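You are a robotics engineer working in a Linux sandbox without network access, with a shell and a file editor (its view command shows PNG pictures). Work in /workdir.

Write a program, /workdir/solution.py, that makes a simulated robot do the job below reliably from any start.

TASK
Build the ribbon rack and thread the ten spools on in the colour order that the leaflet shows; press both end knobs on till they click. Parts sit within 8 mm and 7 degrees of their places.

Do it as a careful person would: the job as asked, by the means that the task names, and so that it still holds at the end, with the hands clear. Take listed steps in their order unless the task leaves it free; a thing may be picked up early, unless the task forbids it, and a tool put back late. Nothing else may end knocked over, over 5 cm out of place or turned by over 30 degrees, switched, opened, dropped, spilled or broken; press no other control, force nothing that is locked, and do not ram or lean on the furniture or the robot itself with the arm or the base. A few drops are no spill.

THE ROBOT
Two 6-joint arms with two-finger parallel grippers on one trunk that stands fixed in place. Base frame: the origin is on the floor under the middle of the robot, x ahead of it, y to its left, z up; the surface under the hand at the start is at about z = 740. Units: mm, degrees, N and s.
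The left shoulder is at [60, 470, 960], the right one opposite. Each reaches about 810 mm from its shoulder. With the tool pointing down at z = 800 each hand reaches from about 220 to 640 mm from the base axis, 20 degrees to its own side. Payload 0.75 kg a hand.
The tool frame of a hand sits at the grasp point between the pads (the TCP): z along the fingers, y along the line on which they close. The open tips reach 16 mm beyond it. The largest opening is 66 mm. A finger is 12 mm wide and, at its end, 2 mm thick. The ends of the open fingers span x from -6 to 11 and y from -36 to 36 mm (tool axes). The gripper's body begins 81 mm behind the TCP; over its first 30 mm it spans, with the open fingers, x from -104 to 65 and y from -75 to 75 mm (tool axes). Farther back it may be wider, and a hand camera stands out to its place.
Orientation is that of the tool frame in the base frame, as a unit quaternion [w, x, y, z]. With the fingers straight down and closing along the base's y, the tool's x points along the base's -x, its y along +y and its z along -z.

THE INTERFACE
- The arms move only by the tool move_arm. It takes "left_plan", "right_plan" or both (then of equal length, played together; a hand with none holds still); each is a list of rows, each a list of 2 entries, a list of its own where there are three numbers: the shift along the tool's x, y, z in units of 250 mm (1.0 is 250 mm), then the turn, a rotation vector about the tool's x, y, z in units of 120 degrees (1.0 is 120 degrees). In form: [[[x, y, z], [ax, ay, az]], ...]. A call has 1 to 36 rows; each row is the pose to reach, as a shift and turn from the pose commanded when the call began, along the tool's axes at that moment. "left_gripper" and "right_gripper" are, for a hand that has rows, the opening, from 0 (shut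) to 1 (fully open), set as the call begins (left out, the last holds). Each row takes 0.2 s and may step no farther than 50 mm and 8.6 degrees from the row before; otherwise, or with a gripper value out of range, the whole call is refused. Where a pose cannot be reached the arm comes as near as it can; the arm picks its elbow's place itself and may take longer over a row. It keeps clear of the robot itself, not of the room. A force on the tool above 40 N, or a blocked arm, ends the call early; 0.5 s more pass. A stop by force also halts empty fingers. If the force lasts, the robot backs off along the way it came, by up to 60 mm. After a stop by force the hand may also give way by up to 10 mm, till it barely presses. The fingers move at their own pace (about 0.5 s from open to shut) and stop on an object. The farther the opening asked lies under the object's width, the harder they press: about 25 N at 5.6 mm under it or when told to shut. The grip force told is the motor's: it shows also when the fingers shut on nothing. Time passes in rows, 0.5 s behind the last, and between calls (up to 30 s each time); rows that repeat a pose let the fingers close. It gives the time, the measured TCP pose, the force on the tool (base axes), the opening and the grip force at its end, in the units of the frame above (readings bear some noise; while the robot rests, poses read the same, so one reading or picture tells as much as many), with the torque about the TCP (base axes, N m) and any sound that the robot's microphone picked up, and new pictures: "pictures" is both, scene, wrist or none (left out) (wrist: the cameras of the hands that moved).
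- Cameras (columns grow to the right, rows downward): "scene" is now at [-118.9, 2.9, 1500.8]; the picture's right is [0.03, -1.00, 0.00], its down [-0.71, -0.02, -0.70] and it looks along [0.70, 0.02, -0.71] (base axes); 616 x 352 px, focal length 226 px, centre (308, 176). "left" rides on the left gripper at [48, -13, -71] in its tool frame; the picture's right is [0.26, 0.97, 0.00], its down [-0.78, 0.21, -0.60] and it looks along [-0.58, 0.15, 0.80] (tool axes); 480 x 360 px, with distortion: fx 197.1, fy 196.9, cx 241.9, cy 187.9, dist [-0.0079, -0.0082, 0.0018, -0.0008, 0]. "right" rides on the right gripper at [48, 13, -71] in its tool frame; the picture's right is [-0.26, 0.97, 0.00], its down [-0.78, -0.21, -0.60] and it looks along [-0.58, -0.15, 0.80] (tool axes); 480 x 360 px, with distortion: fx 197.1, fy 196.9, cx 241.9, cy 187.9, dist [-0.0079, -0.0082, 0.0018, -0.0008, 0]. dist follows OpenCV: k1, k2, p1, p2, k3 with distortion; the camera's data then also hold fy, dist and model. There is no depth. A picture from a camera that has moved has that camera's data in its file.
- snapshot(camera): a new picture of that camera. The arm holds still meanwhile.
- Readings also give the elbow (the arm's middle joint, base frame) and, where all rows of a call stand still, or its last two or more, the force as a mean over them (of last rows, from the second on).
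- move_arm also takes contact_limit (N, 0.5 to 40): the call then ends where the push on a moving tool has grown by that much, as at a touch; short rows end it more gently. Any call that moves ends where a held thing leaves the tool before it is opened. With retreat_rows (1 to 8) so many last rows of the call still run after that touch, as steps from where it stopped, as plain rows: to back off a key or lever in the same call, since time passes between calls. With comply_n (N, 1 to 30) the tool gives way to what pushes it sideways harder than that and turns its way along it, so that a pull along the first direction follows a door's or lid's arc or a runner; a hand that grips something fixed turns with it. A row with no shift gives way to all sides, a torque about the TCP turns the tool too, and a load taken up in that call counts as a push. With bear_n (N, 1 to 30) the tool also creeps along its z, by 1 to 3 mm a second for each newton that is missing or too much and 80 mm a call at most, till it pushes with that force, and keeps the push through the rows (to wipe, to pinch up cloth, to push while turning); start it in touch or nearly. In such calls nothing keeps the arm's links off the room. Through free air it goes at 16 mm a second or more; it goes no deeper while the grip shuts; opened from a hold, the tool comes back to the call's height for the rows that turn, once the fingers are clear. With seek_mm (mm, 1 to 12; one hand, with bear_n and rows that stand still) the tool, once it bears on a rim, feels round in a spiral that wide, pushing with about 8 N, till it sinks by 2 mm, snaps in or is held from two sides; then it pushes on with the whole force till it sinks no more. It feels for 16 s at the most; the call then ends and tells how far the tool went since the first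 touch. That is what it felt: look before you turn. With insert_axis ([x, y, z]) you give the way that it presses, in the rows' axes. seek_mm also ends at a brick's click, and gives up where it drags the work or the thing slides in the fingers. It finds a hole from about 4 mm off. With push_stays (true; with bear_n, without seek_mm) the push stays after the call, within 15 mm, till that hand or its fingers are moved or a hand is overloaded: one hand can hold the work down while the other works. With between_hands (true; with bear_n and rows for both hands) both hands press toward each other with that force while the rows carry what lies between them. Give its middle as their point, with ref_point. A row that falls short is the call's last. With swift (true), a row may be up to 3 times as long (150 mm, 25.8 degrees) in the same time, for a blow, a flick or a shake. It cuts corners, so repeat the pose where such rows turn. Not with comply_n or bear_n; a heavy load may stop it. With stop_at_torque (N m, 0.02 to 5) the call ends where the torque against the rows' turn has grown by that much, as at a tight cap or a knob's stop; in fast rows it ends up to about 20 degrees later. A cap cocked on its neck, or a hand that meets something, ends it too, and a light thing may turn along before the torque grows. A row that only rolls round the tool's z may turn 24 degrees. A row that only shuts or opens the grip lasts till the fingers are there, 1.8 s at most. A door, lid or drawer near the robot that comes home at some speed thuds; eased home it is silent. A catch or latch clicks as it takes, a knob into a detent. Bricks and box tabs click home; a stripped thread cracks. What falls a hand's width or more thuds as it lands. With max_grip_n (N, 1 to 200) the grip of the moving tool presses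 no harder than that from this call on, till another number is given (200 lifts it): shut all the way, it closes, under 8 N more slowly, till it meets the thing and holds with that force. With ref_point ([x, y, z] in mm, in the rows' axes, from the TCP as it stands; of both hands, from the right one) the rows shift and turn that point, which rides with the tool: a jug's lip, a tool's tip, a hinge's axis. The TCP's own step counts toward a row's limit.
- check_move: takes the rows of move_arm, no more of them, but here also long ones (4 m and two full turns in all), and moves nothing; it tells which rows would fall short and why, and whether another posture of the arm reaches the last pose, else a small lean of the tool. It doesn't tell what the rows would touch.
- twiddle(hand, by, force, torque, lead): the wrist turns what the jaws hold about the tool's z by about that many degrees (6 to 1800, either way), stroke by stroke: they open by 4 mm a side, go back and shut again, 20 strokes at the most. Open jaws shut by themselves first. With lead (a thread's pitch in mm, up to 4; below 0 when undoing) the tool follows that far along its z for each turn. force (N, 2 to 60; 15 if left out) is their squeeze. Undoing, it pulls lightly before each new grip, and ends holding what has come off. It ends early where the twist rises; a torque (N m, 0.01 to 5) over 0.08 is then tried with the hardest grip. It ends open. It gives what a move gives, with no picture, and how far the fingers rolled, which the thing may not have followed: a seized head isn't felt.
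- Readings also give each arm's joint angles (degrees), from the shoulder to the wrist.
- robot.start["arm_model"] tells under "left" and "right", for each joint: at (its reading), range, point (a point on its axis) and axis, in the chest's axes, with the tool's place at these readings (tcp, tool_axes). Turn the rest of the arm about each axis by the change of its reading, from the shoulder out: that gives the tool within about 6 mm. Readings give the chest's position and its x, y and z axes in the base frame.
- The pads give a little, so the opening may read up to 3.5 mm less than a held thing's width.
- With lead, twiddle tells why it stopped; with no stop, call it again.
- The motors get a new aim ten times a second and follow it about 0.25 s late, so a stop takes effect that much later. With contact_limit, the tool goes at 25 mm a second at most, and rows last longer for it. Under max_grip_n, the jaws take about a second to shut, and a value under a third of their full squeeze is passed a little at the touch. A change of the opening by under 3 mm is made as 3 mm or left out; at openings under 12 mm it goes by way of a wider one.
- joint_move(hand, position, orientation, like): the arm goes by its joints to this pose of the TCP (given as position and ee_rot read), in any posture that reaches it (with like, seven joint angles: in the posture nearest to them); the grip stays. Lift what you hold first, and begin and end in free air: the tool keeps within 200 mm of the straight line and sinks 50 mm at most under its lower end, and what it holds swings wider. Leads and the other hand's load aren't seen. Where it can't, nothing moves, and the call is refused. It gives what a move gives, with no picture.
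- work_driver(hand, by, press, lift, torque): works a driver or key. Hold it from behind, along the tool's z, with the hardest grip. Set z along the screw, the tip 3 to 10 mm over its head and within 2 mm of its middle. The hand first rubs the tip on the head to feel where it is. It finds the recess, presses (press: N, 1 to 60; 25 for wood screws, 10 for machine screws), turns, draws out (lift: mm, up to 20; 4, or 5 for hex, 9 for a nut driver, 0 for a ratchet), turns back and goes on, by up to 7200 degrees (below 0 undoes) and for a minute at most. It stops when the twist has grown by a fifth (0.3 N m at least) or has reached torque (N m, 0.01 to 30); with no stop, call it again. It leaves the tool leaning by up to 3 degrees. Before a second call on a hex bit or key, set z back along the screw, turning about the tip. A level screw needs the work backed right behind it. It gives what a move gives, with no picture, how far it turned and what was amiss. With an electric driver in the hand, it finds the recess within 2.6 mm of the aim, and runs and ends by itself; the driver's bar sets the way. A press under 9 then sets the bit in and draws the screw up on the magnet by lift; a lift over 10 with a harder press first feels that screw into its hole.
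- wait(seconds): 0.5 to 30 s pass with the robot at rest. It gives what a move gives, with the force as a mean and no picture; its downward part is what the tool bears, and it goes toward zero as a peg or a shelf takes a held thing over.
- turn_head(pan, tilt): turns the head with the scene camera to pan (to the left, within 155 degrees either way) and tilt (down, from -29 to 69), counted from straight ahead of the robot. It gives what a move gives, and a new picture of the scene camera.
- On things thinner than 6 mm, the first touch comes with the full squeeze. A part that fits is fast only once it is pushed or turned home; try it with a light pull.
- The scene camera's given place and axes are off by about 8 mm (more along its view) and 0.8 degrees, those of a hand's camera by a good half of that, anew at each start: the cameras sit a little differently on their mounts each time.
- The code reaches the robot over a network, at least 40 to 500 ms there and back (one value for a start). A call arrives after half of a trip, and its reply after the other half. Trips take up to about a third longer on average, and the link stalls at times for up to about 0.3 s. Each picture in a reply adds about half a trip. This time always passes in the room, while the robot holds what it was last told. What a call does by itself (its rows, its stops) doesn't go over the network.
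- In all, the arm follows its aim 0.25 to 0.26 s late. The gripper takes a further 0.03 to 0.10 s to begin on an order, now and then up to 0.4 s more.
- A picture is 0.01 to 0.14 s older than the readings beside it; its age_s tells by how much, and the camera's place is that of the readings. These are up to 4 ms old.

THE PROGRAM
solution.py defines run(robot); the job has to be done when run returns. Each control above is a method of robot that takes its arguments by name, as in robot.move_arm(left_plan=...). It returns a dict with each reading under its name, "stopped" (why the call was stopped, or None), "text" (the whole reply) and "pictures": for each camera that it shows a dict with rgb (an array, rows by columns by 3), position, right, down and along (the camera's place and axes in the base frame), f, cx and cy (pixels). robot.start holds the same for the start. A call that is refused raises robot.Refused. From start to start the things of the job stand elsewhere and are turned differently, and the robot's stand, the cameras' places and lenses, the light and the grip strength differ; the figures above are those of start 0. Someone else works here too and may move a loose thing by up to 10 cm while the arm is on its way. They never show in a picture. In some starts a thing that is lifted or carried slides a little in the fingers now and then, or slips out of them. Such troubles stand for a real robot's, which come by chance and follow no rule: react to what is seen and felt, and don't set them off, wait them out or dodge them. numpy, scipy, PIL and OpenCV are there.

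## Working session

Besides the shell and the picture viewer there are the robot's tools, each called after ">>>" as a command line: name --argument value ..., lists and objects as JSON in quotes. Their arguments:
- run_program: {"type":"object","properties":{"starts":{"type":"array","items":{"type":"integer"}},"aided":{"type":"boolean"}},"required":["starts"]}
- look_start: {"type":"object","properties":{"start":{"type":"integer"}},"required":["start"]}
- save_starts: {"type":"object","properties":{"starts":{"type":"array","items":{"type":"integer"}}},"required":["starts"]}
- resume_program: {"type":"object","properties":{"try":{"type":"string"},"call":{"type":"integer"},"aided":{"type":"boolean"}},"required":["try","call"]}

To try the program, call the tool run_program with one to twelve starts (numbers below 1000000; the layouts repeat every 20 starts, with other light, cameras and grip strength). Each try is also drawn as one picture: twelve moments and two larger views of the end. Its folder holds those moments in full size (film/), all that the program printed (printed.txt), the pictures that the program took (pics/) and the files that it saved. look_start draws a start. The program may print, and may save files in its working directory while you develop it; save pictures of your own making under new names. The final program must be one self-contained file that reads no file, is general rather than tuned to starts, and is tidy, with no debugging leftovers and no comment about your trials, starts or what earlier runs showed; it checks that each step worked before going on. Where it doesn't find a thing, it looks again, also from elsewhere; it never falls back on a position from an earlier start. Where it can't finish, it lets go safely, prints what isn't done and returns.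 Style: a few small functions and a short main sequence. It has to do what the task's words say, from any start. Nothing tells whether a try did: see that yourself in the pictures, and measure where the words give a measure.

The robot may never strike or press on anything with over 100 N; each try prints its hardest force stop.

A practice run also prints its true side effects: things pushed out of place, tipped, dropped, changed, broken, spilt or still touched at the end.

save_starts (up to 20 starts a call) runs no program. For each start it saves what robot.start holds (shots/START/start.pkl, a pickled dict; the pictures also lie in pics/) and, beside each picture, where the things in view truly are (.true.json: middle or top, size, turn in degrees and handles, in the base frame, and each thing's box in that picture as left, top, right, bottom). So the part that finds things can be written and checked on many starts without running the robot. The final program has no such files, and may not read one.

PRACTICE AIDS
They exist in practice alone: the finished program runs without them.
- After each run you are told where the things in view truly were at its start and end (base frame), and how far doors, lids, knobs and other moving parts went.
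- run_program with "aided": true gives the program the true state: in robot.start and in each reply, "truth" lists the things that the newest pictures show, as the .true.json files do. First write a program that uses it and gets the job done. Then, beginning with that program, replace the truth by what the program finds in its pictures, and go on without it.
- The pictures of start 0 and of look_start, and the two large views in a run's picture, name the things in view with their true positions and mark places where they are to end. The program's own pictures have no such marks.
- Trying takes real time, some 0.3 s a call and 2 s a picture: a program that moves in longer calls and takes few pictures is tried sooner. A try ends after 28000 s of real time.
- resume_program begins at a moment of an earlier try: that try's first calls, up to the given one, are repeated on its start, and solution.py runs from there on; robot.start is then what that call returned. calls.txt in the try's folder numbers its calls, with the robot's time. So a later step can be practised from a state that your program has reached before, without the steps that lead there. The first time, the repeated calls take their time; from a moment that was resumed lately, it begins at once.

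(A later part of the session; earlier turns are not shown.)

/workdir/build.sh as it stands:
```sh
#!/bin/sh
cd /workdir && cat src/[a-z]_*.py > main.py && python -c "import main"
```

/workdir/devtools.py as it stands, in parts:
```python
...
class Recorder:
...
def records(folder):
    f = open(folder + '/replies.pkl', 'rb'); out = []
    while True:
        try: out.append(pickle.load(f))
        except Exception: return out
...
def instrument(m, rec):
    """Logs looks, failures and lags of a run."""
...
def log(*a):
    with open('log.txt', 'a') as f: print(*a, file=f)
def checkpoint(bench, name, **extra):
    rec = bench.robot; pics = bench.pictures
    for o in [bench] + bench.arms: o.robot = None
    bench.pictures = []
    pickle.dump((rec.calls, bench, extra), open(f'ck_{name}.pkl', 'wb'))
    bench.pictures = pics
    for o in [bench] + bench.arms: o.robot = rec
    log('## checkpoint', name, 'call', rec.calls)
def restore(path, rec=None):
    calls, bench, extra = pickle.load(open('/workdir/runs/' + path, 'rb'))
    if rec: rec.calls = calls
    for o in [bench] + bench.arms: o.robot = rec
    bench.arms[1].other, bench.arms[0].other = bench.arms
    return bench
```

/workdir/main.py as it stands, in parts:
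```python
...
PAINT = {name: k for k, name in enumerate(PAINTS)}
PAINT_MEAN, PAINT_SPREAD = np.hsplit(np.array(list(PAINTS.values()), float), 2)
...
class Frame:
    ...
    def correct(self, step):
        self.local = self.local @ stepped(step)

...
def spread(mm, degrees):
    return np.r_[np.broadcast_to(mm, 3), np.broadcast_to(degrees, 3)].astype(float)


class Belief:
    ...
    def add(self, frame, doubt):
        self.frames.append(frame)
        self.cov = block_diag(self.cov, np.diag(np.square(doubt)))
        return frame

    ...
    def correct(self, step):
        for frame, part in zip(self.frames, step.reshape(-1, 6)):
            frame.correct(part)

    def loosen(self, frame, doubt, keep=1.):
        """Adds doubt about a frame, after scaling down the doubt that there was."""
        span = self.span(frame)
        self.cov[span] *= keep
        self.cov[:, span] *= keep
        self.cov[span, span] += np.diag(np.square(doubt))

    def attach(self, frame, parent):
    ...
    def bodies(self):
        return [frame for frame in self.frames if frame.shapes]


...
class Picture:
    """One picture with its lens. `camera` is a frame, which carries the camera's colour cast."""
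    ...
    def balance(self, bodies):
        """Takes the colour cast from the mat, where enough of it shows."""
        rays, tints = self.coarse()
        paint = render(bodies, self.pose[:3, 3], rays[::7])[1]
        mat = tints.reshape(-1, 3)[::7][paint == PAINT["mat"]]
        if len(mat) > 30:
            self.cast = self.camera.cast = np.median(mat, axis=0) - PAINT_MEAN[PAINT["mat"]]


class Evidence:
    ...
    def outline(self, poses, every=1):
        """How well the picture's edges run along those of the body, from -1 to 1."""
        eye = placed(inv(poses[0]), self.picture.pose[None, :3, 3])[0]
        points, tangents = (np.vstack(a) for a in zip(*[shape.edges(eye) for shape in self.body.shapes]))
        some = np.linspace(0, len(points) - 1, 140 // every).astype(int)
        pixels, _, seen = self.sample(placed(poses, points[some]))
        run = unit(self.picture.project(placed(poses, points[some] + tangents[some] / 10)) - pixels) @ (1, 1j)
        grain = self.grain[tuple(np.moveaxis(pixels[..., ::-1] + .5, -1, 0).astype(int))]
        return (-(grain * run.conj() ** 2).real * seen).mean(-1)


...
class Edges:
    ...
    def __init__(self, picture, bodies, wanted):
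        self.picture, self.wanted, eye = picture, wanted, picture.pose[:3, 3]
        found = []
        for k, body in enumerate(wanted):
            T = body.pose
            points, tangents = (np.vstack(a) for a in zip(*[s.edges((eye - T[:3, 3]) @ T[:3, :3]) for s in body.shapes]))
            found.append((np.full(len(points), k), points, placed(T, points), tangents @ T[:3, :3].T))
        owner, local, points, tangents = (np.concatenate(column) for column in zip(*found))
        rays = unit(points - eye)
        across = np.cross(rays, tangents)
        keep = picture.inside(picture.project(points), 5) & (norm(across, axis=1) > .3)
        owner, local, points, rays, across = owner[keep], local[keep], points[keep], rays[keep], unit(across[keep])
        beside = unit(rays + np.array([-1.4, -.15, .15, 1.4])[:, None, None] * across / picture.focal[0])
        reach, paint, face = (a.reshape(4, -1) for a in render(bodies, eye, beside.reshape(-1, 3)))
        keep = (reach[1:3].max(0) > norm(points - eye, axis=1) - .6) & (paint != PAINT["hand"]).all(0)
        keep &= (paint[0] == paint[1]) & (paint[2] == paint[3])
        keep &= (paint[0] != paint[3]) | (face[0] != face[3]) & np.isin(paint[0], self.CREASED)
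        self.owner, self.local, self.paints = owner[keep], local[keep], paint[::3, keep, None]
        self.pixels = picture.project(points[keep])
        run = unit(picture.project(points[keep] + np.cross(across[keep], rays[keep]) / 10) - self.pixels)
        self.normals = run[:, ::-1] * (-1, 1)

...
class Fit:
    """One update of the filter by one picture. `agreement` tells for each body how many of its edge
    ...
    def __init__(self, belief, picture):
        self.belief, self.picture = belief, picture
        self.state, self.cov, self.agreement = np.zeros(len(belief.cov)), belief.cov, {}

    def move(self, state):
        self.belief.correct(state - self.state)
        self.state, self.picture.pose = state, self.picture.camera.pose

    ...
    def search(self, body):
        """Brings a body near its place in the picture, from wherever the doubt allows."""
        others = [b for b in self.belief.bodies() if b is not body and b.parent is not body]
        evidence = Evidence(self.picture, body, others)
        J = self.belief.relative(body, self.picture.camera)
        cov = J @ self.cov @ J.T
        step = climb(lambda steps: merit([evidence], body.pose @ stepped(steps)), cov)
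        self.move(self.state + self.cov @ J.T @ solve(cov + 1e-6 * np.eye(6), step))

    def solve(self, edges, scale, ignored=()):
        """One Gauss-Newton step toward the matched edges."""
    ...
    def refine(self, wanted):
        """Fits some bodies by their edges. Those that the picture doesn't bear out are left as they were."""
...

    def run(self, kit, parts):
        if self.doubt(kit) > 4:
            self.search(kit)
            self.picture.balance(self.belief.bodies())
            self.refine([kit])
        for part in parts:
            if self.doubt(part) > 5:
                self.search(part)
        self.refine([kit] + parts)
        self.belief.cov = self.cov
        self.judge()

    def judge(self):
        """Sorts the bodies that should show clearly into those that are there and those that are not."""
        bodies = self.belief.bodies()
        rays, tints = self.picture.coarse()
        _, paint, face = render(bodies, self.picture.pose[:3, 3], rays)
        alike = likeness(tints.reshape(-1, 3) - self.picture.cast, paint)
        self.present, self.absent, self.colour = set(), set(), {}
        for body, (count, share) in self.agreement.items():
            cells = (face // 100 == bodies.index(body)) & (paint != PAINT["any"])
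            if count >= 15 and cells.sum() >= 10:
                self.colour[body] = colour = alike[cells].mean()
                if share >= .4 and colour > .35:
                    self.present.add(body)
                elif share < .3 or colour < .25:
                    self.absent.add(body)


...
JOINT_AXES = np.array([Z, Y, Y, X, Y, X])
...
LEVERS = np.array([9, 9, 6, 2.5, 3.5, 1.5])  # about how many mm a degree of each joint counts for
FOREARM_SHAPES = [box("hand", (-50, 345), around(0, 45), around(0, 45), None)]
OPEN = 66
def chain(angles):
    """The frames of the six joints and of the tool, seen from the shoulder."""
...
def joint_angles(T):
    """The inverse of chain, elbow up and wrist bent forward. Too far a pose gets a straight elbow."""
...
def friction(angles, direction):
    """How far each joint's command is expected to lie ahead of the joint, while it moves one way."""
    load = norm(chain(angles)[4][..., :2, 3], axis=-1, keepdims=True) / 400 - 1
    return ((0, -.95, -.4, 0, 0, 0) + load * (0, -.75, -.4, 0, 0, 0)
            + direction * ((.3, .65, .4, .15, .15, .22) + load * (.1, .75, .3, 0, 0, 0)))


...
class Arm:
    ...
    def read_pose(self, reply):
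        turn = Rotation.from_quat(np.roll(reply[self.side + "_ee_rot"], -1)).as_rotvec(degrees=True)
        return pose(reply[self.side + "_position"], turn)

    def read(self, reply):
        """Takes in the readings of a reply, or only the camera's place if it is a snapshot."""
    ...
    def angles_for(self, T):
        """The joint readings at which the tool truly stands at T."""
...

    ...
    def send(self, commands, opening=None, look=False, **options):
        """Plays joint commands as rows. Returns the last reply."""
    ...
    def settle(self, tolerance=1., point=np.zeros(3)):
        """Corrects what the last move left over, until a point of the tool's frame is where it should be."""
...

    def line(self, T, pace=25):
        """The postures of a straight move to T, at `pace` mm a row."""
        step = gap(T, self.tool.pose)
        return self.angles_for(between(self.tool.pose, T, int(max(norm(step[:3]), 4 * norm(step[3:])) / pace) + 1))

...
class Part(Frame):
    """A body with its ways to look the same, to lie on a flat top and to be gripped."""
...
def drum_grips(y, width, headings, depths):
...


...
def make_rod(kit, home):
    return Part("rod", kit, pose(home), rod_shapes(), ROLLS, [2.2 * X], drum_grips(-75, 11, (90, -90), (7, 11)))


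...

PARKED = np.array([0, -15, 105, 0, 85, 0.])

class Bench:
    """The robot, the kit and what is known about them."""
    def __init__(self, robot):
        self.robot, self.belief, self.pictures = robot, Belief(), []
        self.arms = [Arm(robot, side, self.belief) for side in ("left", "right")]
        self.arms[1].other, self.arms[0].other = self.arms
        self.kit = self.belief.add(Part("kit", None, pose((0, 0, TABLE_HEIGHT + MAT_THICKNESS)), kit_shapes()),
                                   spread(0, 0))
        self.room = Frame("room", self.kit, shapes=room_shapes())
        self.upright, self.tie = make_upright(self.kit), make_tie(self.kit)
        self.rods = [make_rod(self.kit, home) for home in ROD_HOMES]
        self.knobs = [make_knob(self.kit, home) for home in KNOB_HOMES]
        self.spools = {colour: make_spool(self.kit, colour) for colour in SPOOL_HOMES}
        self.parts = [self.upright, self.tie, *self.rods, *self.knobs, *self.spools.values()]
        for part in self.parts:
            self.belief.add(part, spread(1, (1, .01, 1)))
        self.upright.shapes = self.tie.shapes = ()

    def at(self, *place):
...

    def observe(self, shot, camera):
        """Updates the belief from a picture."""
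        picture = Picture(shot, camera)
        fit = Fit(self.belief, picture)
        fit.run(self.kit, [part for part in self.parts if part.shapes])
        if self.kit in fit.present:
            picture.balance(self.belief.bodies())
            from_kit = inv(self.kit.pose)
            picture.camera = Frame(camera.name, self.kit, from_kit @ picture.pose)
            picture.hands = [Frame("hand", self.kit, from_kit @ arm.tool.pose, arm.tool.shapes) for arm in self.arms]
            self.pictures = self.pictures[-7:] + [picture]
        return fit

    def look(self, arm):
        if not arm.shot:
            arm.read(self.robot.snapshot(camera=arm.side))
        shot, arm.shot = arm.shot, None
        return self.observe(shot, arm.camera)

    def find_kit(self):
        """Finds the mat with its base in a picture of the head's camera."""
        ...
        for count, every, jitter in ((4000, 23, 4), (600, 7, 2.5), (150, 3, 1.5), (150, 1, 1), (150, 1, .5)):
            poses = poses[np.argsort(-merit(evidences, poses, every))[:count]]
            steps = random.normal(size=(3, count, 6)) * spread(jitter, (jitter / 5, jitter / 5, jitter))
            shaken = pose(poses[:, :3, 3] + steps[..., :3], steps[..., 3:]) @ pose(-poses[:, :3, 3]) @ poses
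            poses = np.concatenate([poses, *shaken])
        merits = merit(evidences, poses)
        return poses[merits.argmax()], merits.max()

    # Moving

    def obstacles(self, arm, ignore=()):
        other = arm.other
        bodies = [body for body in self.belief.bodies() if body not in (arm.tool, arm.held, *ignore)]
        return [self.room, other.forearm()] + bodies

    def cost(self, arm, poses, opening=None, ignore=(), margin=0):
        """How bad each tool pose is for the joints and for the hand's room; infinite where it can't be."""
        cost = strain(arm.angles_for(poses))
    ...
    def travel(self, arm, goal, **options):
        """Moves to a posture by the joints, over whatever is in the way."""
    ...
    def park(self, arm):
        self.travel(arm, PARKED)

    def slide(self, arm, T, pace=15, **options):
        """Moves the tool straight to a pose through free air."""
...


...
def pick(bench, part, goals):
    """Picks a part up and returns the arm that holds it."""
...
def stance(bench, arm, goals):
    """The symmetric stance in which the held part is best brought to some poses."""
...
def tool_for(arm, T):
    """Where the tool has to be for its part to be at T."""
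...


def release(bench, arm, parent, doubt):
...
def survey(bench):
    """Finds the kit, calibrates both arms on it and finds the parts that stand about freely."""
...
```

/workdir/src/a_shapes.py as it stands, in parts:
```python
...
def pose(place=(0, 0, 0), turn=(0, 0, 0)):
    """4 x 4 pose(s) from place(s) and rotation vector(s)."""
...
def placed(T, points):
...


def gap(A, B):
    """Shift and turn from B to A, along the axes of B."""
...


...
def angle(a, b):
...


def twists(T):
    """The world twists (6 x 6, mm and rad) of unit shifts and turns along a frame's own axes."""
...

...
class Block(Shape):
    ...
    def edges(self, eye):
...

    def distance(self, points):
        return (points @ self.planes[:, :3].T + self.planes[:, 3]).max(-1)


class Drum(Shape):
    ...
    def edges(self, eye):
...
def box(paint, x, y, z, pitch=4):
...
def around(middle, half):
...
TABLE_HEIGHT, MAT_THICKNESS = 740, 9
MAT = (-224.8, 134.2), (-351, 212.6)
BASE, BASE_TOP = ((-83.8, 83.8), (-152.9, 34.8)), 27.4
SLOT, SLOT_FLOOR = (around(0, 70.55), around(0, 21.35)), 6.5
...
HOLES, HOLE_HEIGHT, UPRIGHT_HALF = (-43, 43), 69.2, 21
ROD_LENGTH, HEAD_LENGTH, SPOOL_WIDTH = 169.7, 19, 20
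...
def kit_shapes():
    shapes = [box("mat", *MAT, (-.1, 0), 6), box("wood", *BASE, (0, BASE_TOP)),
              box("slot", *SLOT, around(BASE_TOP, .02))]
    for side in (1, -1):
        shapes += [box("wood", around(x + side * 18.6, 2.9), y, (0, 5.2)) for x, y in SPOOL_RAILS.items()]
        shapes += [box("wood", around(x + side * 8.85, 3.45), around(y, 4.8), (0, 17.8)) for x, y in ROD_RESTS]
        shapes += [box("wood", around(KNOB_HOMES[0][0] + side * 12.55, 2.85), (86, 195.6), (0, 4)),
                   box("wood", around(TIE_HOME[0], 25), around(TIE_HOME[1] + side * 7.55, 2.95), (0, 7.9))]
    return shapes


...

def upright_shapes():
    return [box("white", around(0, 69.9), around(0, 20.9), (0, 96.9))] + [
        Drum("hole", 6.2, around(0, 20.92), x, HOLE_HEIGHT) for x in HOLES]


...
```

```bash
cd /workdir && cat >> t13.py <<'E'
print('---')
rows=[]
for folder in ['runs/010_start0','runs/009_start0','runs/009_start15','runs/012_start0']:
    try: L=pickle.load(open(folder+'/lags.pkl','rb'))
    except Exception as e: continue
    R=records(folder)
    for side,before,aim,cmd,q,d,mv,ok,n in L:
        for name,kw,r in R:
            if side+'_plan' in kw:
                T=pose(r[side+'_position']); o=np.array([60,470 if side=='left' else -470,960])
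                if norm(chain(q)[-1][:3,3]+o-r[side+'_position'])<.75 and abs(abs(r[side+'_joint angles'][6])-abs(q[5]))<.12 and abs(abs(r[side+'_joint angles'][1])-abs(q[1]))<.1:
                    rows.append((cmd-q,q,np.array(r[side+'_contact_force']),np.array(r[side+'_wrist_torque']))); break
print(len(rows))
def jac(q):
    fr=chain(q); tcp=fr[-1][:3,3]
    ax=np.array([T[:3,:3]@a for T,a in zip(fr,JOINT_AXES)]); return np.array([np.cross(a,(tcp-T[:3,3])/1000) for a,T in zip(ax,fr)]).T, ax.T
for hyp in ('ls6','first3','full'):
    Xs=[];ys=[]
    for dq,q,F,M in rows:
        Jv,Jw=jac(q)
        if hyp=='ls6': P=np.linalg.pinv(Jv.T)
        elif hyp=='first3': P=np.c_[inv(Jv[:,:3].T),np.zeros((3,3))]
        else: P=inv(np.r_[Jv,Jw].T)[:3]
        load=norm(chain(q)[4][:2,3])/400-1
        Xs.append(np.c_[-P*dq,P,P[:,1:3]*load]); ys.append(F)
    Xs=np.vstack(Xs); ys=np.concatenate(ys); w=np.linalg.lstsq(Xs,ys,rcond=None)[0]; print(hyp,w,np.std(Xs@w-ys),np.std(ys))
Xs=[];ys=[]
for dq,q,F,M in rows:
    Jv,Jw=jac(q); P=inv(np.r_[Jv,Jw].T)[3:]; Xs.append(np.c_[-P*dq,P]); ys.append(M)
Xs=np.vstack(Xs); ys=np.concatenate(ys); w=np.linalg.lstsq(Xs,ys,rcond=None)[0]; print('M full',w,np.std(Xs@w-ys),np.std(ys))
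Xs=[];ys=[]
for dq,q,F,M in rows:
    Jv,Jw=jac(q); P=inv(Jw[:,3:].T); Xs.append(np.c_[-P*dq[3:],P]); ys.append(M)
Xs=np.vstack(Xs); ys=np.concatenate(ys); w=np.linalg.lstsq(Xs,ys,rcond=None)[0]; print('M wrist',w,np.std(Xs@w-ys),np.std(ys))
E
python t13.py | sed -n '/---/,$p'
```

```text
---
98
ls6 [ 0.76  2.34  6.    2.68  3.36 -0.   -0.32 -1.29 -4.08  0.43  0.97  0.   -1.3  -0.6 ] 3.193246693194231 5.551892896952266
first3 [ 0.64  1.53  2.44  0.   -0.   -0.   -0.08 -1.29 -1.48  0.    0.    0.    0.2   1.22] 3.2964579605231448 5.551892896952266
full [ 0.75  1.89  1.6   0.8  -2.87 -0.   -0.5  -1.36 -0.81  0.62 -0.09  0.41 -1.56  0.35] 2.343317925256822 5.551892896952266
M full [-0.06 -0.01  0.04  0.12 -0.01  0.11  0.03 -0.18 -0.06  0.02  0.07 -0.  ] 0.07088926201974792 0.0781169306073737
M wrist [ 0.15  0.06  0.16  0.01  0.01 -0.01] 0.06950968117301161 0.0781169306073737
```

```bash
cd /workdir && cat > t14.py <<'E'
from devtools import *
import main as m
from main import *
def jac(q):
    fr=chain(q); tcp=fr[-1][:3,3]
    ax=np.array([T[:3,:3]@a for T,a in zip(fr,JOINT_AXES)]); return np.array([np.cross(a,(tcp-T[:3,3])/1000) for a,T in zip(ax,fr)]).T, ax.T
b=restore('010_start0/ck_above.pkl'); arm=b.arms[0]; C=chain(arm.command)[-1]
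for folder in ('runs/011_start0','runs/012_start0'):
    for name,kw,r in records(folder)[1:]:
        if 'left_plan' in kw:
            s,t=kw['left_plan'][-1]; C=C@pose(np.array(s)*250,np.array(t)*120)
            q=joint_angles(inv(arm.origin)@arm.read_pose(r)); c=joint_angles(C); Jv,Jw=jac(q); F=np.array(r['left_contact_force']); M=np.array(r['left_wrist_torque'])
            print('dq',c-q,'tauF',Jv.T@F,'M',Jw.T@M)
E
python t14.py | head -24
```

```text
dq [-0.41 -0.43  0.18 -0.13 -0.8   0.04] tauF [ 0.62 -0.99  0.82  0.23  1.14  0.  ] M [-0.04  0.29  0.29  0.02  0.29  0.04]
dq [-0.39 -0.29 -0.6  -0.38  0.73  0.56] tauF [ 1.11 -1.24 -1.82  0.39 -0.95  0.  ] M [ 0.16  0.03  0.03 -0.04  0.02 -0.16]
dq [-0.43 -0.5  -0.68 -0.41  0.43  0.49] tauF [ 1.09  1.23  2.77  0.42  1.74 -0.  ] M [ 0.14 -0.2  -0.2  -0.07 -0.21 -0.14]
dq [-0.38 -0.3  -0.39 -0.33 -0.06  0.59] tauF [ 0.5  -2.74 -1.72  0.16 -0.2   0.  ] M [ 0.11  0.21  0.21 -0.17  0.21 -0.11]
dq [-0.38  0.1  -0.34 -0.33 -0.73  0.59] tauF [ 0.41 -3.9  -0.63  0.13  1.21  0.  ] M [ 0.09  0.24  0.24 -0.08  0.24 -0.09]
dq [-0.38  0.37 -0.06 -0.34 -1.29  0.49] tauF [ 0.26 -5.63 -0.13  0.08  2.38  0.  ] M [ 0.16  0.24  0.24  0.01  0.24 -0.17]
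dq [-0.41  0.7   0.1  -0.31 -1.61  0.46] tauF [ 0.65 -8.32 -2.21  0.19  1.86 -0.  ] M [ 0.13  0.43  0.43  0.03  0.43 -0.14]
dq [-0.38  1.07  0.19 -0.39 -1.99  0.53] tauF [  0.66 -10.1   -2.99   0.18   2.    -0.  ] M [ 0.17  0.42  0.42  0.03  0.42 -0.18]
dq [-0.36  0.39 -0.17 -0.37 -0.94  0.51] tauF [ 0.16 -6.45 -1.12  0.03  1.93  0.  ] M [ 0.15 -0.29 -0.29  0.14 -0.3  -0.15]
dq [-0.37 -0.28 -0.51 -0.29 -0.03  0.45] tauF [ 0.07 -0.48  2.33  0.04  2.13  0.  ] M [ 0.09 -0.26 -0.26  0.01 -0.26 -0.09]
dq [-0.38 -0.88 -0.91 -0.25  0.72  0.4 ] tauF [ 0.37  2.51  2.72  0.17  1.13 -0.  ] M [ 0.09 -0.39 -0.39  0.05 -0.4  -0.08]
dq [-0.32 -1.56 -0.77 -0.2   0.58  0.44] tauF [-0.15  2.9   1.74 -0.03  0.14 -0.  ] M [ 0.15 -0.4  -0.4   0.01 -0.41 -0.14]
dq [-0.29 -2.17 -1.11 -0.04  0.52  0.85] tauF [ 0.04  6.19  3.97  0.08  0.48 -0.  ] M [ 0.44 -0.33 -0.33 -0.13 -0.35 -0.43]
dq [-0.31 -1.47 -0.58 -0.09 -0.45  0.65] tauF [-0.04  0.64  0.08 -0.01 -0.23  0.  ] M [ 0.2   0.25  0.25 -0.08  0.25 -0.21]
dq [-0.33 -0.74 -0.35 -0.11 -1.    0.66] tauF [-0.22 -1.23 -0.05 -0.09  0.51  0.  ] M [ 0.27  0.35  0.35 -0.07  0.34 -0.28]
dq [-0.38 -0.04 -0.28 -0.26 -1.17  0.67] tauF [ 0.33 -6.36 -3.47  0.07 -0.02  0.  ] M [ 0.25  0.36  0.36 -0.1   0.35 -0.26]
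dq [-0.38  0.81 -0.07 -0.31 -1.98  0.72] tauF [ 0.67 -9.93 -3.79  0.18  1.29 -0.  ] M [ 0.4   0.48  0.48 -0.02  0.47 -0.41]
dq [-0.54  1.28 -0.09 -0.46 -1.82  0.74] tauF [  1.03 -10.93  -3.58   0.31   1.85  -0.  ] M [ 0.35  0.48  0.48  0.02  0.47 -0.36]
dq [-0.72  1.63 -0.06 -0.65 -1.35  0.65] tauF [  0.7  -11.34  -4.14   0.19   1.46   0.  ] M [ 0.24  0.4   0.4   0.09  0.39 -0.25]
dq [-0.72 -0.84 -0.98 -0.43  1.61  0.36] tauF [ 0.3   1.78  0.6   0.12 -0.27 -0.  ] M [ 0.17 -0.5  -0.5   0.03 -0.5  -0.16]
dq [-0.38 -0.93 -0.76 -0.12  0.01  0.25] tauF [ 0.24  0.18  0.39  0.09  0.24 -0.  ] M [ 0.05 -0.06 -0.06  0.06 -0.06 -0.05]
dq [-0.39 -1.59 -1.71 -0.07  0.49  0.13] tauF [ 0.03  1.9   0.68  0.03 -0.34  0.  ] M [-0.02 -0.09 -0.09  0.02 -0.09  0.02]
dq [ 0.04 -0.38 -0.25  0.18  0.08 -0.54] tauF [-0.54 -0.84 -0.56 -0.26  0.26 -0.  ] M [ 0.03 -0.06 -0.06  0.04 -0.12  0.03]
dq [-0.32 -0.1  -1.15  0.29  0.   -0.46] tauF [-0.05 -0.36  1.6   0.33  0.67 -0.  ] M [ 0.01  0.1   0.1  -0.02  0.06 -0.06]
```

```bash
cd /workdir && python - <<'E'
p='src/a_shapes.py'; s=open(p).read()
s=s.replace('''    shapes = [box("mat", *MAT, (-.1, 0), 6), box("wood", *BASE, (0, BASE_TOP)),
              box("slot", *SLOT, around(BASE_TOP, .02))]
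''','''    shapes = [box("mat", *MAT, (-.1, 0), 6)]
''')
s=s.replace('''def upright_shapes():''','''def base_shapes():
    return [box("wood", *BASE, (0, BASE_TOP)), box("slot", *SLOT, around(BASE_TOP, .02))]


def upright_shapes():''')
open(p,'w').write(s)

p='src/b_belief.py'; s=open(p).read()
s=s.replace('''    def distance(self, points):''','''    def rides_on(self, other):
        return self is other or self.parent is not None and self.parent.rides_on(other)

    def distance(self, points):''')
open(p,'w').write(s)

p='src/c_vision.py'; s=open(p).read()
s=s.replace("others = [b for b in self.belief.bodies() if b is not body and b.parent is not body]","others = [other for other in self.belief.bodies() if not other.rides_on(body)]")
s=s.replace("zip(*[shape.edges(eye) for shape in self.body.shapes])","zip(*[shape.edges(eye) for shape in self.body.model])")
s=s.replace('''            self.refine([kit])
''','''            self.refine([kit, parts[0]])
''')
open(p,'w').write(s)

p='src/f_bench.py'; s=open(p).read()
s=s.replace('''        self.kit = self.belief.add(Part("kit", None, pose((0, 0, TABLE_HEIGHT + MAT_THICKNESS)), kit_shapes()),
                                   spread(0, 0))
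''','''        self.kit = Part("kit", None, pose((0, 0, TABLE_HEIGHT + MAT_THICKNESS)), kit_shapes() + base_shapes())
        self.belief.add(self.kit, spread(0, 0)).shapes = kit_shapes()
        self.base = Part("base", self.kit, np.eye(4), base_shapes())
''')
s=s.replace("self.parts = [self.upright,","self.parts = [self.base, self.upright,")
s=s.replace('''        self.upright.shapes = self.tie.shapes = ()
''','''        self.belief.loosen(self.base, FLAT, keep=0)
        self.upright.shapes = self.tie.shapes = ()
''')
s=s.replace('''PARKED =''','''FLAT = spread((1, 1, .02), (.02, .02, .4))  # the doubt about a thing that may have slid a little
PARKED =''')
s=s.replace('''        self.travel(arm, PARKED)
''','''        if abs(arm.angles - PARKED).max() > 3:
            self.travel(arm, PARKED)
''')
open(p,'w').write(s)

p='src/d_arm.py'; s=open(p).read()
s=s.replace('''FOREARM_SHAPES =''','''STIFFNESS = np.array([5, 5, 5, 1.2, 1.2, 1.2])  # N m a degree
FOREARM_SHAPES =''')
s=s.replace('''    def line(self, T, pace=25):''','''    def leaning(self, force, point):
        """By how much the commands must lie beyond the joints to push with a force at a world point."""
        moves = self.joints.twists()
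        torques = np.degrees(force @ (moves[:3] + np.cross(moves[3:].T, point).T)) / 1000
        return torques / STIFFNESS

    def press(self, force, point, rows=5):
        """Raises a push from the present posture and holds it for a moment."""
        lean = self.leaning(force, point)
        ahead = friction(self.angles, np.tanh(lean / .3)) + self.learned.mean(0)
        return self.send([*np.linspace(self.command, self.angles + ahead + lean, rows + 1)[1:]] + [self.angles + ahead + lean] * 2)

    def relax(self):
        """Takes all push off the joints."""
        self.direction[:], self.aim = 0, self.angles
        return self.send(np.linspace(self.command, self.angles + friction(self.angles, 0) + self.learned.mean(0), 4)[1:])

    def line(self, T, pace=25):''')
open(p,'w').write(s)

p='src/e_parts.py'; s=open(p).read()
s=s.replace("drum_grips(-75, 11, (90, -90), (7, 11)))","drum_grips(9, 24, (90, -90), (5, 8)))")
open(p,'w').write(s)
E
cat > src/h_fitting.py <<'E'


# ---------------------------------------------------------------- fitting parts

class Seat:
    """A part's place on another one, and the straight way that leads into it from `depth` mm before."""

    def __init__(self, part, parent, place, way, depth, lead):
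        self.part, self.parent, self.local, self.way, self.depth = part, parent, pose(place), way, depth
        self.lead = np.array(lead, float)

    def pose(self, short=0.):
        return self.parent.pose @ self.local @ pose(-short * self.way)

    def error(self):
        """How far the part's leading end is short of its place and to the side of its way, and the part's tilt."""
        poses = inv(self.pose()) @ self.part.pose @ self.part.symmetries
        T = poses[np.trace(poses, axis1=1, axis2=2).argmax()]
        shift = (T @ (*self.lead, 1))[:3] - self.lead
        return -shift @ self.way, norm(np.cross(shift, self.way)), angle(T[:3, :3] @ self.way, self.way)


def line_up(bench, arm, seat, S, short, tolerance, eyes):
    """Brings the held part before its seat until the pictures show it there."""
    for _ in range(5):
        bench.slide(arm, tool_for(arm, seat.pose(short) @ S), 6)
        arm.settle(.7 * tolerance, placed(seat.part.local @ inv(S), seat.lead[None])[0])
        for eye in eyes:
            bench.look(eye)
        if seat.error()[1] < tolerance:
            break
E
./build.sh
cat > solution.py <<'E'
import sys; sys.path.insert(0, '/workdir')
from devtools import *
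import main as m
from main import *
def run(robot):
    rec = Recorder(robot); instrument(m, rec)
    bench = Bench(rec); survey(bench); checkpoint(bench, 'survey')
    seats = [Seat(bench.upright, bench.base, SLOT_FLOOR * Z, -Z, BASE_TOP - SLOT_FLOOR, (0, 0, 0))]
    seats += [Seat(rod, bench.upright, (x, UPRIGHT_HALF, HOLE_HEIGHT), -Y, ROD_LENGTH, -ROD_LENGTH * Y) for rod, x in zip(bench.rods, HOLES[::-1])]
    for seat in seats:
        part = seat.part
        def state(tag): log(tag, np.round(seat.error(), 2), 'base', gap(bench.base.local, np.eye(4)), 'lag', arm.command - arm.angles, 'F', arm.force)
        goals = [seat.pose(seat.depth + 20), seat.pose()]
        arm = m.pick(bench, part, goals)
        log('grip', gap(part.local, np.eye(4)))
        S = stance(bench, arm, goals)
        bench.travel(arm, arm.angles_for(tool_for(arm, goals[0] @ S)), look=True)
        bench.look(arm); state('before')
        line_up(bench, arm, seat, S, seat.depth + 4, .9, [arm]); state('lined')
        checkpoint(bench, 'lined%d' % seats.index(seat), S=S)
        bench.slide(arm, tool_for(arm, seat.pose(seat.depth - 12) @ S), 3, look=True); state('entered')
        bench.belief.loosen(bench.base, FLAT); bench.belief.loosen(part, spread(1, 1))
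        bench.look(arm); state('seen')
        bench.slide(arm, tool_for(arm, seat.pose(0) @ S), 6, look=True); state('home')
        bench.belief.loosen(bench.base, FLAT); bench.belief.loosen(part, spread(1, 1))
        bench.look(arm); state('seen')
        arm.press(6 * seat.pose()[:3, :3] @ seat.way, arm.tool.pose[:3, 3]); state('pressed')
        arm.relax(); state('relaxed')
        bench.belief.loosen(bench.base, FLAT)
        release(bench, arm, seat.parent, spread(1, 1)); state('released')
        log(gap(part.local, seat.local))
        checkpoint(bench, 'done%d' % seats.index(seat))
E
```

```text
(no output)
```

>>> run_program --starts '[0]'

```text
start 0: the program crashed; ended at 176 s after 68 calls; force stops 0; side effects: ribbon rod1 is still touched; picture: runs/013_start0/film.png
truly, at the start (base frame, mm): white upright middle [480.0, 251.0, 797.0], turned -90.0 degrees; headed rod middle [342.0, 104.0, 767.0], turned 0.0 degrees; blue ribbon spool middle [471.0, -105.0, 772.0], turned 0.0 degrees; purple ribbon spool middle [388.0, -161.0, 772.0], turned 0.0 degrees; pink ribbon spool middle [554.0, -105.0, 772.0], turned 0.0 degrees; grey ribbon spool middle [388.0, -49.0, 772.0], turned 0.0 degrees; black ribbon spool middle [305.0, -105.0, 772.0], turned 0.0 degrees; headed rod middle [286.0, 104.0, 767.0], turned 0.0 degrees; red ribbon spool middle [554.0, -161.0, 772.0], turned 0.0 degrees; orange ribbon spool middle [305.0, -49.0, 772.0], turned 0.0 degrees; yellow ribbon spool middle [471.0, -161.0, 772.0], turned 0.0 degrees; green ribbon spool middle [305.0, -161.0, 772.0], turned 0.0 degrees; teal ribbon spool middle [388.0, -105.0, 772.0], turned 0.0 degrees; white tie bar middle [400.0, 340.0, 765.0], turned 35.0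 degrees; brown end knob middle [325.0, 330.0, 761.0], turned 0.0 degrees; brown end knob middle [325.0, 267.0, 761.0], turned 0.0 degrees
truly, at the end (base frame, mm): white upright middle [477.0, 155.0, 813.0], turned 87.0 degrees; headed rod middle [514.0, 107.0, 839.0], turned -1.0 degrees; blue ribbon spool middle [471.0, -106.0, 773.0], turned 0.0 degrees; purple ribbon spool middle [388.0, -162.0, 773.0], turned 0.0 degrees; pink ribbon spool middle [554.0, -106.0, 773.0], turned 0.0 degrees; grey ribbon spool middle [388.0, -50.0, 773.0], turned 0.0 degrees; black ribbon spool middle [305.0, -106.0, 773.0], turned 0.0 degrees; headed rod middle [288.0, 102.0, 815.0], turned -4.0 degrees; red ribbon spool middle [554.0, -162.0, 773.0], turned 0.0 degrees; orange ribbon spool middle [305.0, -50.0, 773.0], turned 0.0 degrees; yellow ribbon spool middle [471.0, -162.0, 773.0], turned 0.0 degrees; green ribbon spool middle [305.0, -162.0, 773.0], turned 0.0 degrees; teal ribbon spool middle [388.0, -106.0, 773.0], turned 0.0 degrees; white tie bar middle [400.0, 340.0, 765.0], turned 35.0 degrees; brown end knob middle [325.0, 330.0, 761.0], turned 0.0 degrees; purple project board middle [430.0, 88.0, 753.0], turned -90.0 degrees
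upright 0.8599382139606049 [   6.21   94.1     1.48   -0.46    0.89 -178.41]
tie bar 0.8573918126195363 [-75.33 182.92  16.53  -0.24  -0.73 -54.81]
Traceback (most recent call last):
  File "solution.py", line 16, in run
    S = stance(bench, arm, goals)
  File "/workdir/main.py", line 1211, in stance
    return part.symmetries[bench.best(cost)]
                           ~~~~~~~~~~^^^^^^
  File "/workdir/main.py", line 1105, in best
    raise Failure("no hand reaches there")
main.Failure: no hand reaches there
```

```bash
cd /workdir && sed -n '/checkpoint survey/,$p' runs/013_start0/log.txt | grep -v '^   \[' | cut -c1-250; tail -5 runs/013_start0/printed.txt
```

```text
## checkpoint survey call 14
== pick upright
[15] left camera 0.1s kit:190/0.88/0.60 upright:77/1.00/0.95
[16] left camera 0.1s kit:163/0.88/0.70 upright:76/1.00/0.75
[20] left camera 0.2s kit:0/0.00/-1.00? upright:53/0.96/0.75
grip [   0.3    -0.66   72.45 -179.95   -0.61   -0.64]
[22] left camera 0.2s kit:139/0.87/0.77 upright:53/0.13/0.65! purple:20/0.90/0.23!
before [37.45  1.44  0.71] base [-0.07  0.11  0.   -0.    0.    0.04] lag [-0.25 -0.86 -1.04 -0.07 -0.09  0.49] F [-11.2   7.9  -2.9]
[28] left camera 0.2s kit:104/0.78/0.82 upright:52/0.15/0.83!
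lined [25.    0.76  0.34] base [-0.08  0.11  0.   -0.    0.01  0.04] lag [ 0.23 -2.79 -0.51  0.09 -0.46  0.01] F [-0.8 -0.5 -8.1]
## checkpoint lined0 call 28
entered [14.05  1.92  0.19] base [-0.08  0.11  0.   -0.    0.01  0.04] lag [ 0.17 -0.42  0.3  -0.04 -0.84 -0.06] F [ 3.2 -2.5  7.1]
[29] left camera 0.2s kit:76/0.84/0.83 upright:53/0.51/0.77
seen [14.8   1.85  1.94] base [-0.14 -0.09  0.   -0.    0.01  0.04] lag [ 0.17 -0.42  0.3  -0.04 -0.84 -0.06] F [ 3.2 -2.5  7.1]
home [14.49  1.    0.44] base [-0.14 -0.09  0.   -0.    0.01  0.04] lag [ 0.29  0.8  -0.98 -0.15 -1.12  1.19] F [-19.3  12.8  15. ]
[30] left camera 0.2s kit:88/0.84/0.84 upright:56/0.48/0.84
seen [13.83  1.79  3.5 ] base [-0.3   0.14  0.   -0.    0.01  0.11] lag [ 0.29  0.8  -0.98 -0.15 -1.12  1.19] F [-19.3  12.8  15. ]
pressed [13.76  1.28  3.36] base [-0.3   0.14  0.   -0.    0.01  0.11] lag [-0.04  0.28 -0.08  0.23 -0.01 -0.1 ] F [-8.1  5.7  8.2]
relaxed [13.75  1.3   3.25] base [-0.3   0.14  0.   -0.    0.01  0.11] lag [-0.   -1.39 -0.46  0.04 -0.23  0.05] F [-4.   3.8 -2.3]
[34] left camera 0.2s kit:412/0.85/0.78 upright:81/0.48/0.67
released [13.39  2.28  3.25] base [ 0.09  0.07  0.01 -0.01  0.   -0.02] lag [ 0.31 -2.42 -0.37 -0.15 -0.09  0.01] F [ 0.9 -0.5 -5.2]
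[ 2.   -1.1  13.39 -0.55 -3.2   0.31]
## checkpoint done0 call 34
== pick rod
[35] left camera 0.3s kit:371/0.78/0.87 rod:135/0.56/0.50 green:42/0.90/0.24! yellow:35/0.31/0.11!
[36] left camera 0.3s kit:134/0.81/0.89 rod:88/0.74/0.39 yellow:31/0.35/0.17!
[40] left camera 0.4s kit:163/0.78/0.82 rod:38/0.63/0.35 yellow:15/0.13/0.17!
grip [  -8.3    -0.42   14.94 -110.09 -108.65   30.8 ]
[41] left camera 0.2s kit:258/0.86/0.76 rod:43/0.63/0.35?
before [191.37   5.92   2.21] base [ 0.05 -0.14  0.01 -0.02  0.01  0.06] lag [-0.06 -0.05 -0.94 -0.75 -0.23 -0.02] F [-7.  -0.4  1.5]
[49] left camera 0.2s kit:259/0.74/0.80 rod:39/0.54/0.44
[56] left camera 0.2s kit:269/0.78/0.78 rod:36/0.56/0.38
lined [174.45   0.65   0.18] base [ 0.07 -0.14  0.01 -0.02  0.01  0.06] lag [ 0.11 -1.7  -0.97  0.06 -0.01 -0.32] F [ 2.4 -0.4 -5.2]
## checkpoint lined1 call 56
entered [164.51   3.99   0.55] base [ 0.07 -0.14  0.01 -0.02  0.01  0.06] lag [-1.12 -0.4  -0.74 -0.16 -0.13 -0.4 ] F [-7.7  2.4  1. ]
[57] left camera 0.2s kit:175/0.82/0.81 rod:36/0.83/0.43
seen [164.46   8.99   2.25] base [ 0.15 -0.18  0.01 -0.02  0.01  0.04] lag [-1.12 -0.4  -0.74 -0.16 -0.13 -0.4 ] F [-7.7  2.4  1. ]
home [2.71 2.33 0.42] base [ 0.15 -0.18  0.01 -0.02  0.01  0.04] lag [-0.93 -0.33 -1.32  0.39  0.16 -0.81] F [-7.   4.6  0.9]
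[58] left camera 0.2s kit:54/1.00/0.60 base:88/0.15/0.32! rod:18/0.44/0.27?
seen [2.84 2.62 0.52] base [ 0.15 -0.19  0.01 -0.02  0.01  0.04] lag [-0.93 -0.33 -1.32  0.39  0.16 -0.81] F [-7.   4.6  0.9]
pressed [0.14 2.38 0.75] base [ 0.15 -0.19  0.01 -0.02  0.01  0.04] lag [-0.82 -1.25 -0.7  -0.4  -0.02  0.16] F [-3.5  3.8 -1.8]
relaxed [-0.37  1.7   0.53] base [ 0.15 -0.19  0.01 -0.02  0.01  0.04] lag [-0.11 -1.1  -0.51 -0.22 -0.14 -0.22] F [ 1.5 -1.1 -1.3]
[62] left camera 0.3s kit:161/0.77/0.64 rod:65/0.72/0.51 rod:15/0.27/0.44! yellow:23/0.17/0.14! blue:26/0.50/0.24! red:31/0.77/0.17! pink:44/0.30/0.31!
released [2.2  8.63 3.48] base [ 0.27 -0.32  0.01 -0.02  0.01 -0.02] lag [ 0.25 -2.04  0.13  0.1  -0.18 -0.34] F [ 8.5 -3.3 -3.6]
[  0.94   1.89  -2.43  -1.84 -14.89  -2.97]
## checkpoint done1 call 62
== pick rod
[63] left camera 0.3s kit:513/0.78/0.85 rod:141/0.55/0.68 green:39/0.77/0.13! orange:120/0.58/0.24! purple:43/0.77/0.14! blue:82/0.77/0.24!
[64] left camera 0.2s kit:340/0.76/0.88 base:51/0.25/0.42! rod:132/0.74/0.60 purple:30/0.77/0.10!
[68] left camera 0.3s kit:257/0.67/0.89 base:92/0.27/0.45! rod:89/0.79/0.53 green:30/0.97/0.21! purple:40/0.72/0.16! teal:42/0.79/0.25!
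grip [  -8.23   -0.07    9.1  -120.51 -120.12   13.53]
    return part.symmetries[bench.best(cost)]
                           ~~~~~~~~~~^^^^^^
  File "/workdir/main.py", line 1105, in best
    raise Failure("no hand reaches there")
main.Failure: no hand reaches there
```

```bash
cd /workdir && python tile.py view/a.png 0.55 3 runs/013_start0/ov/0{20,22,28,34,57,62}.jpg
```

```text
(no output)
```

View /workdir/view/a.png

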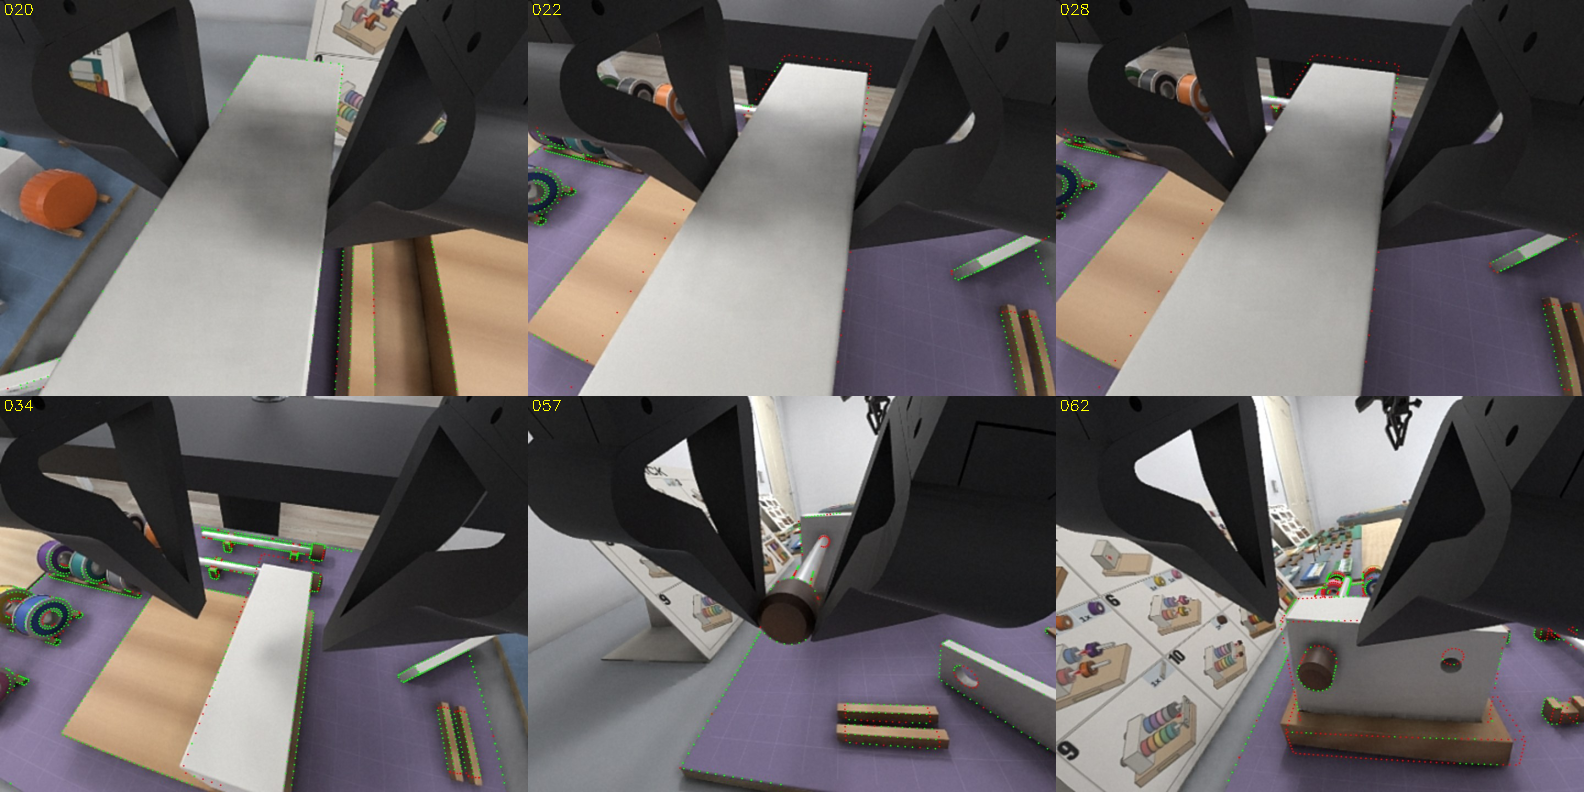

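```bash
cd /workdir && python - <<'E'
p='src/b_belief.py'; s=open(p).read()
s=s.replace('''    def loosen(self, frame, doubt, keep=1.):
        """Adds doubt about a frame, after scaling down the doubt that there was."""
        span = self.span(frame)
        self.cov[span] *= keep
        self.cov[:, span] *= keep
        self.cov[span, span] += np.diag(np.square(doubt))
''','''    def loosen(self, frame, doubt, keep=1., axes=None):
        """Adds doubt about a frame, along its own axes or others, after scaling down the doubt that there was."""
        span = self.span(frame)
        self.cov[span] *= keep
        self.cov[:, span] *= keep
        steps = doubt * (np.eye(6) if axes is None else solve(twists(frame.pose), twists(axes)))
        self.cov[span, span] += steps @ steps.T
''')
open(p,'w').write(s)

p='src/c_vision.py'; s=open(p).read()
s=s.replace("(norm(across, axis=1) > .3)","(norm(across, axis=1) > .12)")
old=s[s.index("    def run(self, kit, parts):"):s.index("    def judge(self):")]
new='''    def run(self, kit, parts):
        """Works out the update and leaves the belief as it was."""
        if self.doubt(kit) > 4:
            self.search(kit)
            self.picture.balance(self.belief.bodies())
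            self.refine([kit, parts[0]])
        for part in parts:
            if self.doubt(part) > 5:
                self.search(part)
        self.refine([kit] + parts)
        self.judge()
        self.result = self.state
        self.move(0 * self.state)
        return self

    def apply(self):
        self.move(self.result)
        self.belief.cov = self.cov
        return self

'''
s=s.replace(old,new)
s=s.replace('''        self.state, self.cov, self.agreement = np.zeros(len(belief.cov)), belief.cov, {}
''','''        self.state, self.cov, self.agreement = np.zeros(len(belief.cov)), belief.cov.copy(), {}
''')
s=s.replace('''        self.belief.correct(state - self.state)
        self.state,''','''        self.belief.restore(self.before)
        self.belief.correct(state)
        self.state,''')
s=s.replace('''        self.belief, self.picture = belief, picture
        self.state''','''        self.belief, self.picture, self.before = belief, picture, belief.save()
        self.state''')
open(p,'w').write(s)

p='src/b_belief.py'; s=open(p).read()
s=s.replace('''    def loosen(self''','''    def save(self):
        return [dict(vars(frame)) for frame in self.frames]

    def restore(self, saved):
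        for frame, values in zip(self.frames, saved):
            vars(frame).update(values)

    def loosen(self''')
s=s.replace('''        for frame, part in zip(self.frames, step.reshape(-1, 6)):
            frame.correct(part)
''','''        for frame, part in zip(self.frames, step.reshape(-1, 6)):
            if part.any():
                frame.correct(part)
''')
open(p,'w').write(s)

p='src/f_bench.py'; s=open(p).read()
old=s[s.index("    def observe(self, shot, camera):"):s.index("        if self.kit in fit.present:")]
new='''    def jumps(self):
        """The parts that may have moved at a stroke, each with how far and along which axes."""
        held = [(arm.held, SLIP, arm.tool.pose) for arm in self.arms if arm.held]
        return held + [(self.base, 4 * FLAT, self.base.pose @ pose(-60 * Y))]

    def observe(self, shot, camera):
        """Updates the belief from a picture. Where a part fits it badly, a jump of that part is tried."""
        picture, parts = Picture(shot, camera), [part for part in self.parts if part.shapes]
        fit = Fit(self.belief, picture).run(self.kit, parts)
        for part, doubt, axes in self.jumps():
            count, share = fit.agreement[part]
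            if count >= 12 and share < .75:
                before = self.belief.cov.copy()
                self.belief.loosen(part, doubt, axes=axes)
                trial = Fit(self.belief, picture).run(self.kit, parts)
                if trial.agreement[part][1] > max(share + .12, .45) and trial.agreement[part][0] > .7 * count:
                    fit = trial
                else:
                    self.belief.cov = before
        fit.apply()
'''
s=s.replace(old,new)
s=s.replace('''PARKED =''','''SLIP = spread((4, .4, 4), (.7, 4, .7))  # the same about a thing that slid between the fingers
PARKED =''')
s=s.replace('''        shot, arm.shot = arm.shot, None
''','''        shot, arm.shot = arm.shot, None
        if arm.held:
            self.belief.loosen(arm.held, SLIP / 12, axes=arm.tool.pose)
''')
s=s.replace('''    # Moving
''','''    def touched(self):
        """Allows for the rack having been pushed a little."""
        self.belief.loosen(self.base, FLAT, axes=self.base.pose @ pose(-60 * Y))
        self.belief.loosen(self.kit, FLAT / 4)

    # Moving
''')
open(p,'w').write(s)

p='src/c_vision.py'; s=open(p).read()
s=s.replace("self.cast = self.camera.cast = np.median(mat, axis=0) - PAINT_MEAN[PAINT[\"mat\"]]","self.cast = np.median(mat, axis=0) - PAINT_MEAN[PAINT[\"mat\"]]")
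open(p,'w').write(s)
p='src/f_bench.py'; s=open(p).read()
s=s.replace('''            picture.balance(self.belief.bodies())
''','''            picture.balance(self.belief.bodies())
            camera.cast = picture.cast
''')
open(p,'w').write(s)
E
./build.sh
cat > solution.py <<'E'
import sys; sys.path.insert(0, '/workdir')
from devtools import *
import main as m
from main import *
def run(robot):
    rec = Recorder(robot); instrument(m, rec)
    bench = Bench(rec); survey(bench); checkpoint(bench, 'survey')
    seats = [Seat(bench.upright, bench.base, SLOT_FLOOR * Z, -Z, BASE_TOP - SLOT_FLOOR, (0, 0, 0))]
    seats += [Seat(rod, bench.upright, (x, UPRIGHT_HALF, HOLE_HEIGHT), -Y, ROD_LENGTH, -ROD_LENGTH * Y) for rod, x in zip(bench.rods, HOLES[::-1])]
    for seat in seats:
        part = seat.part
        def state(tag): log(tag, np.round(seat.error(), 2), 'base', gap(bench.base.local, np.eye(4))[[0,1,5]], 'lag', arm.command - arm.angles, 'F', arm.force)
        goals = [seat.pose(seat.depth + 20), seat.pose()]
        arm = m.pick(bench, part, goals)
        log('grip', gap(part.local, np.eye(4)))
        S = stance(bench, arm, goals)
        bench.travel(arm, arm.angles_for(tool_for(arm, goals[0] @ S)), look=True)
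        bench.look(arm); state('before')
        line_up(bench, arm, seat, S, seat.depth + 6, .9, [arm]); state('lined')
        checkpoint(bench, 'lined%d' % seats.index(seat), S=S)
        for short in [seat.depth - 12] + ([110, 55] if part in bench.rods else []) + [0]:
            bench.slide(arm, tool_for(arm, seat.pose(short) @ S), 3 if short == seat.depth - 12 else 6, look=True); state('moved %d' % short)
            bench.touched()
            bench.look(arm); state('seen')
        arm.press(6 * seat.pose()[:3, :3] @ seat.way, arm.tool.pose[:3, 3]); state('pressed')
        arm.relax(); state('relaxed')
        bench.touched()
        release(bench, arm, seat.parent, spread(1, 1)); state('released')
        log(gap(part.local, seat.local))
        checkpoint(bench, 'done%d' % seats.index(seat))
E
```

```text
(no output)
```

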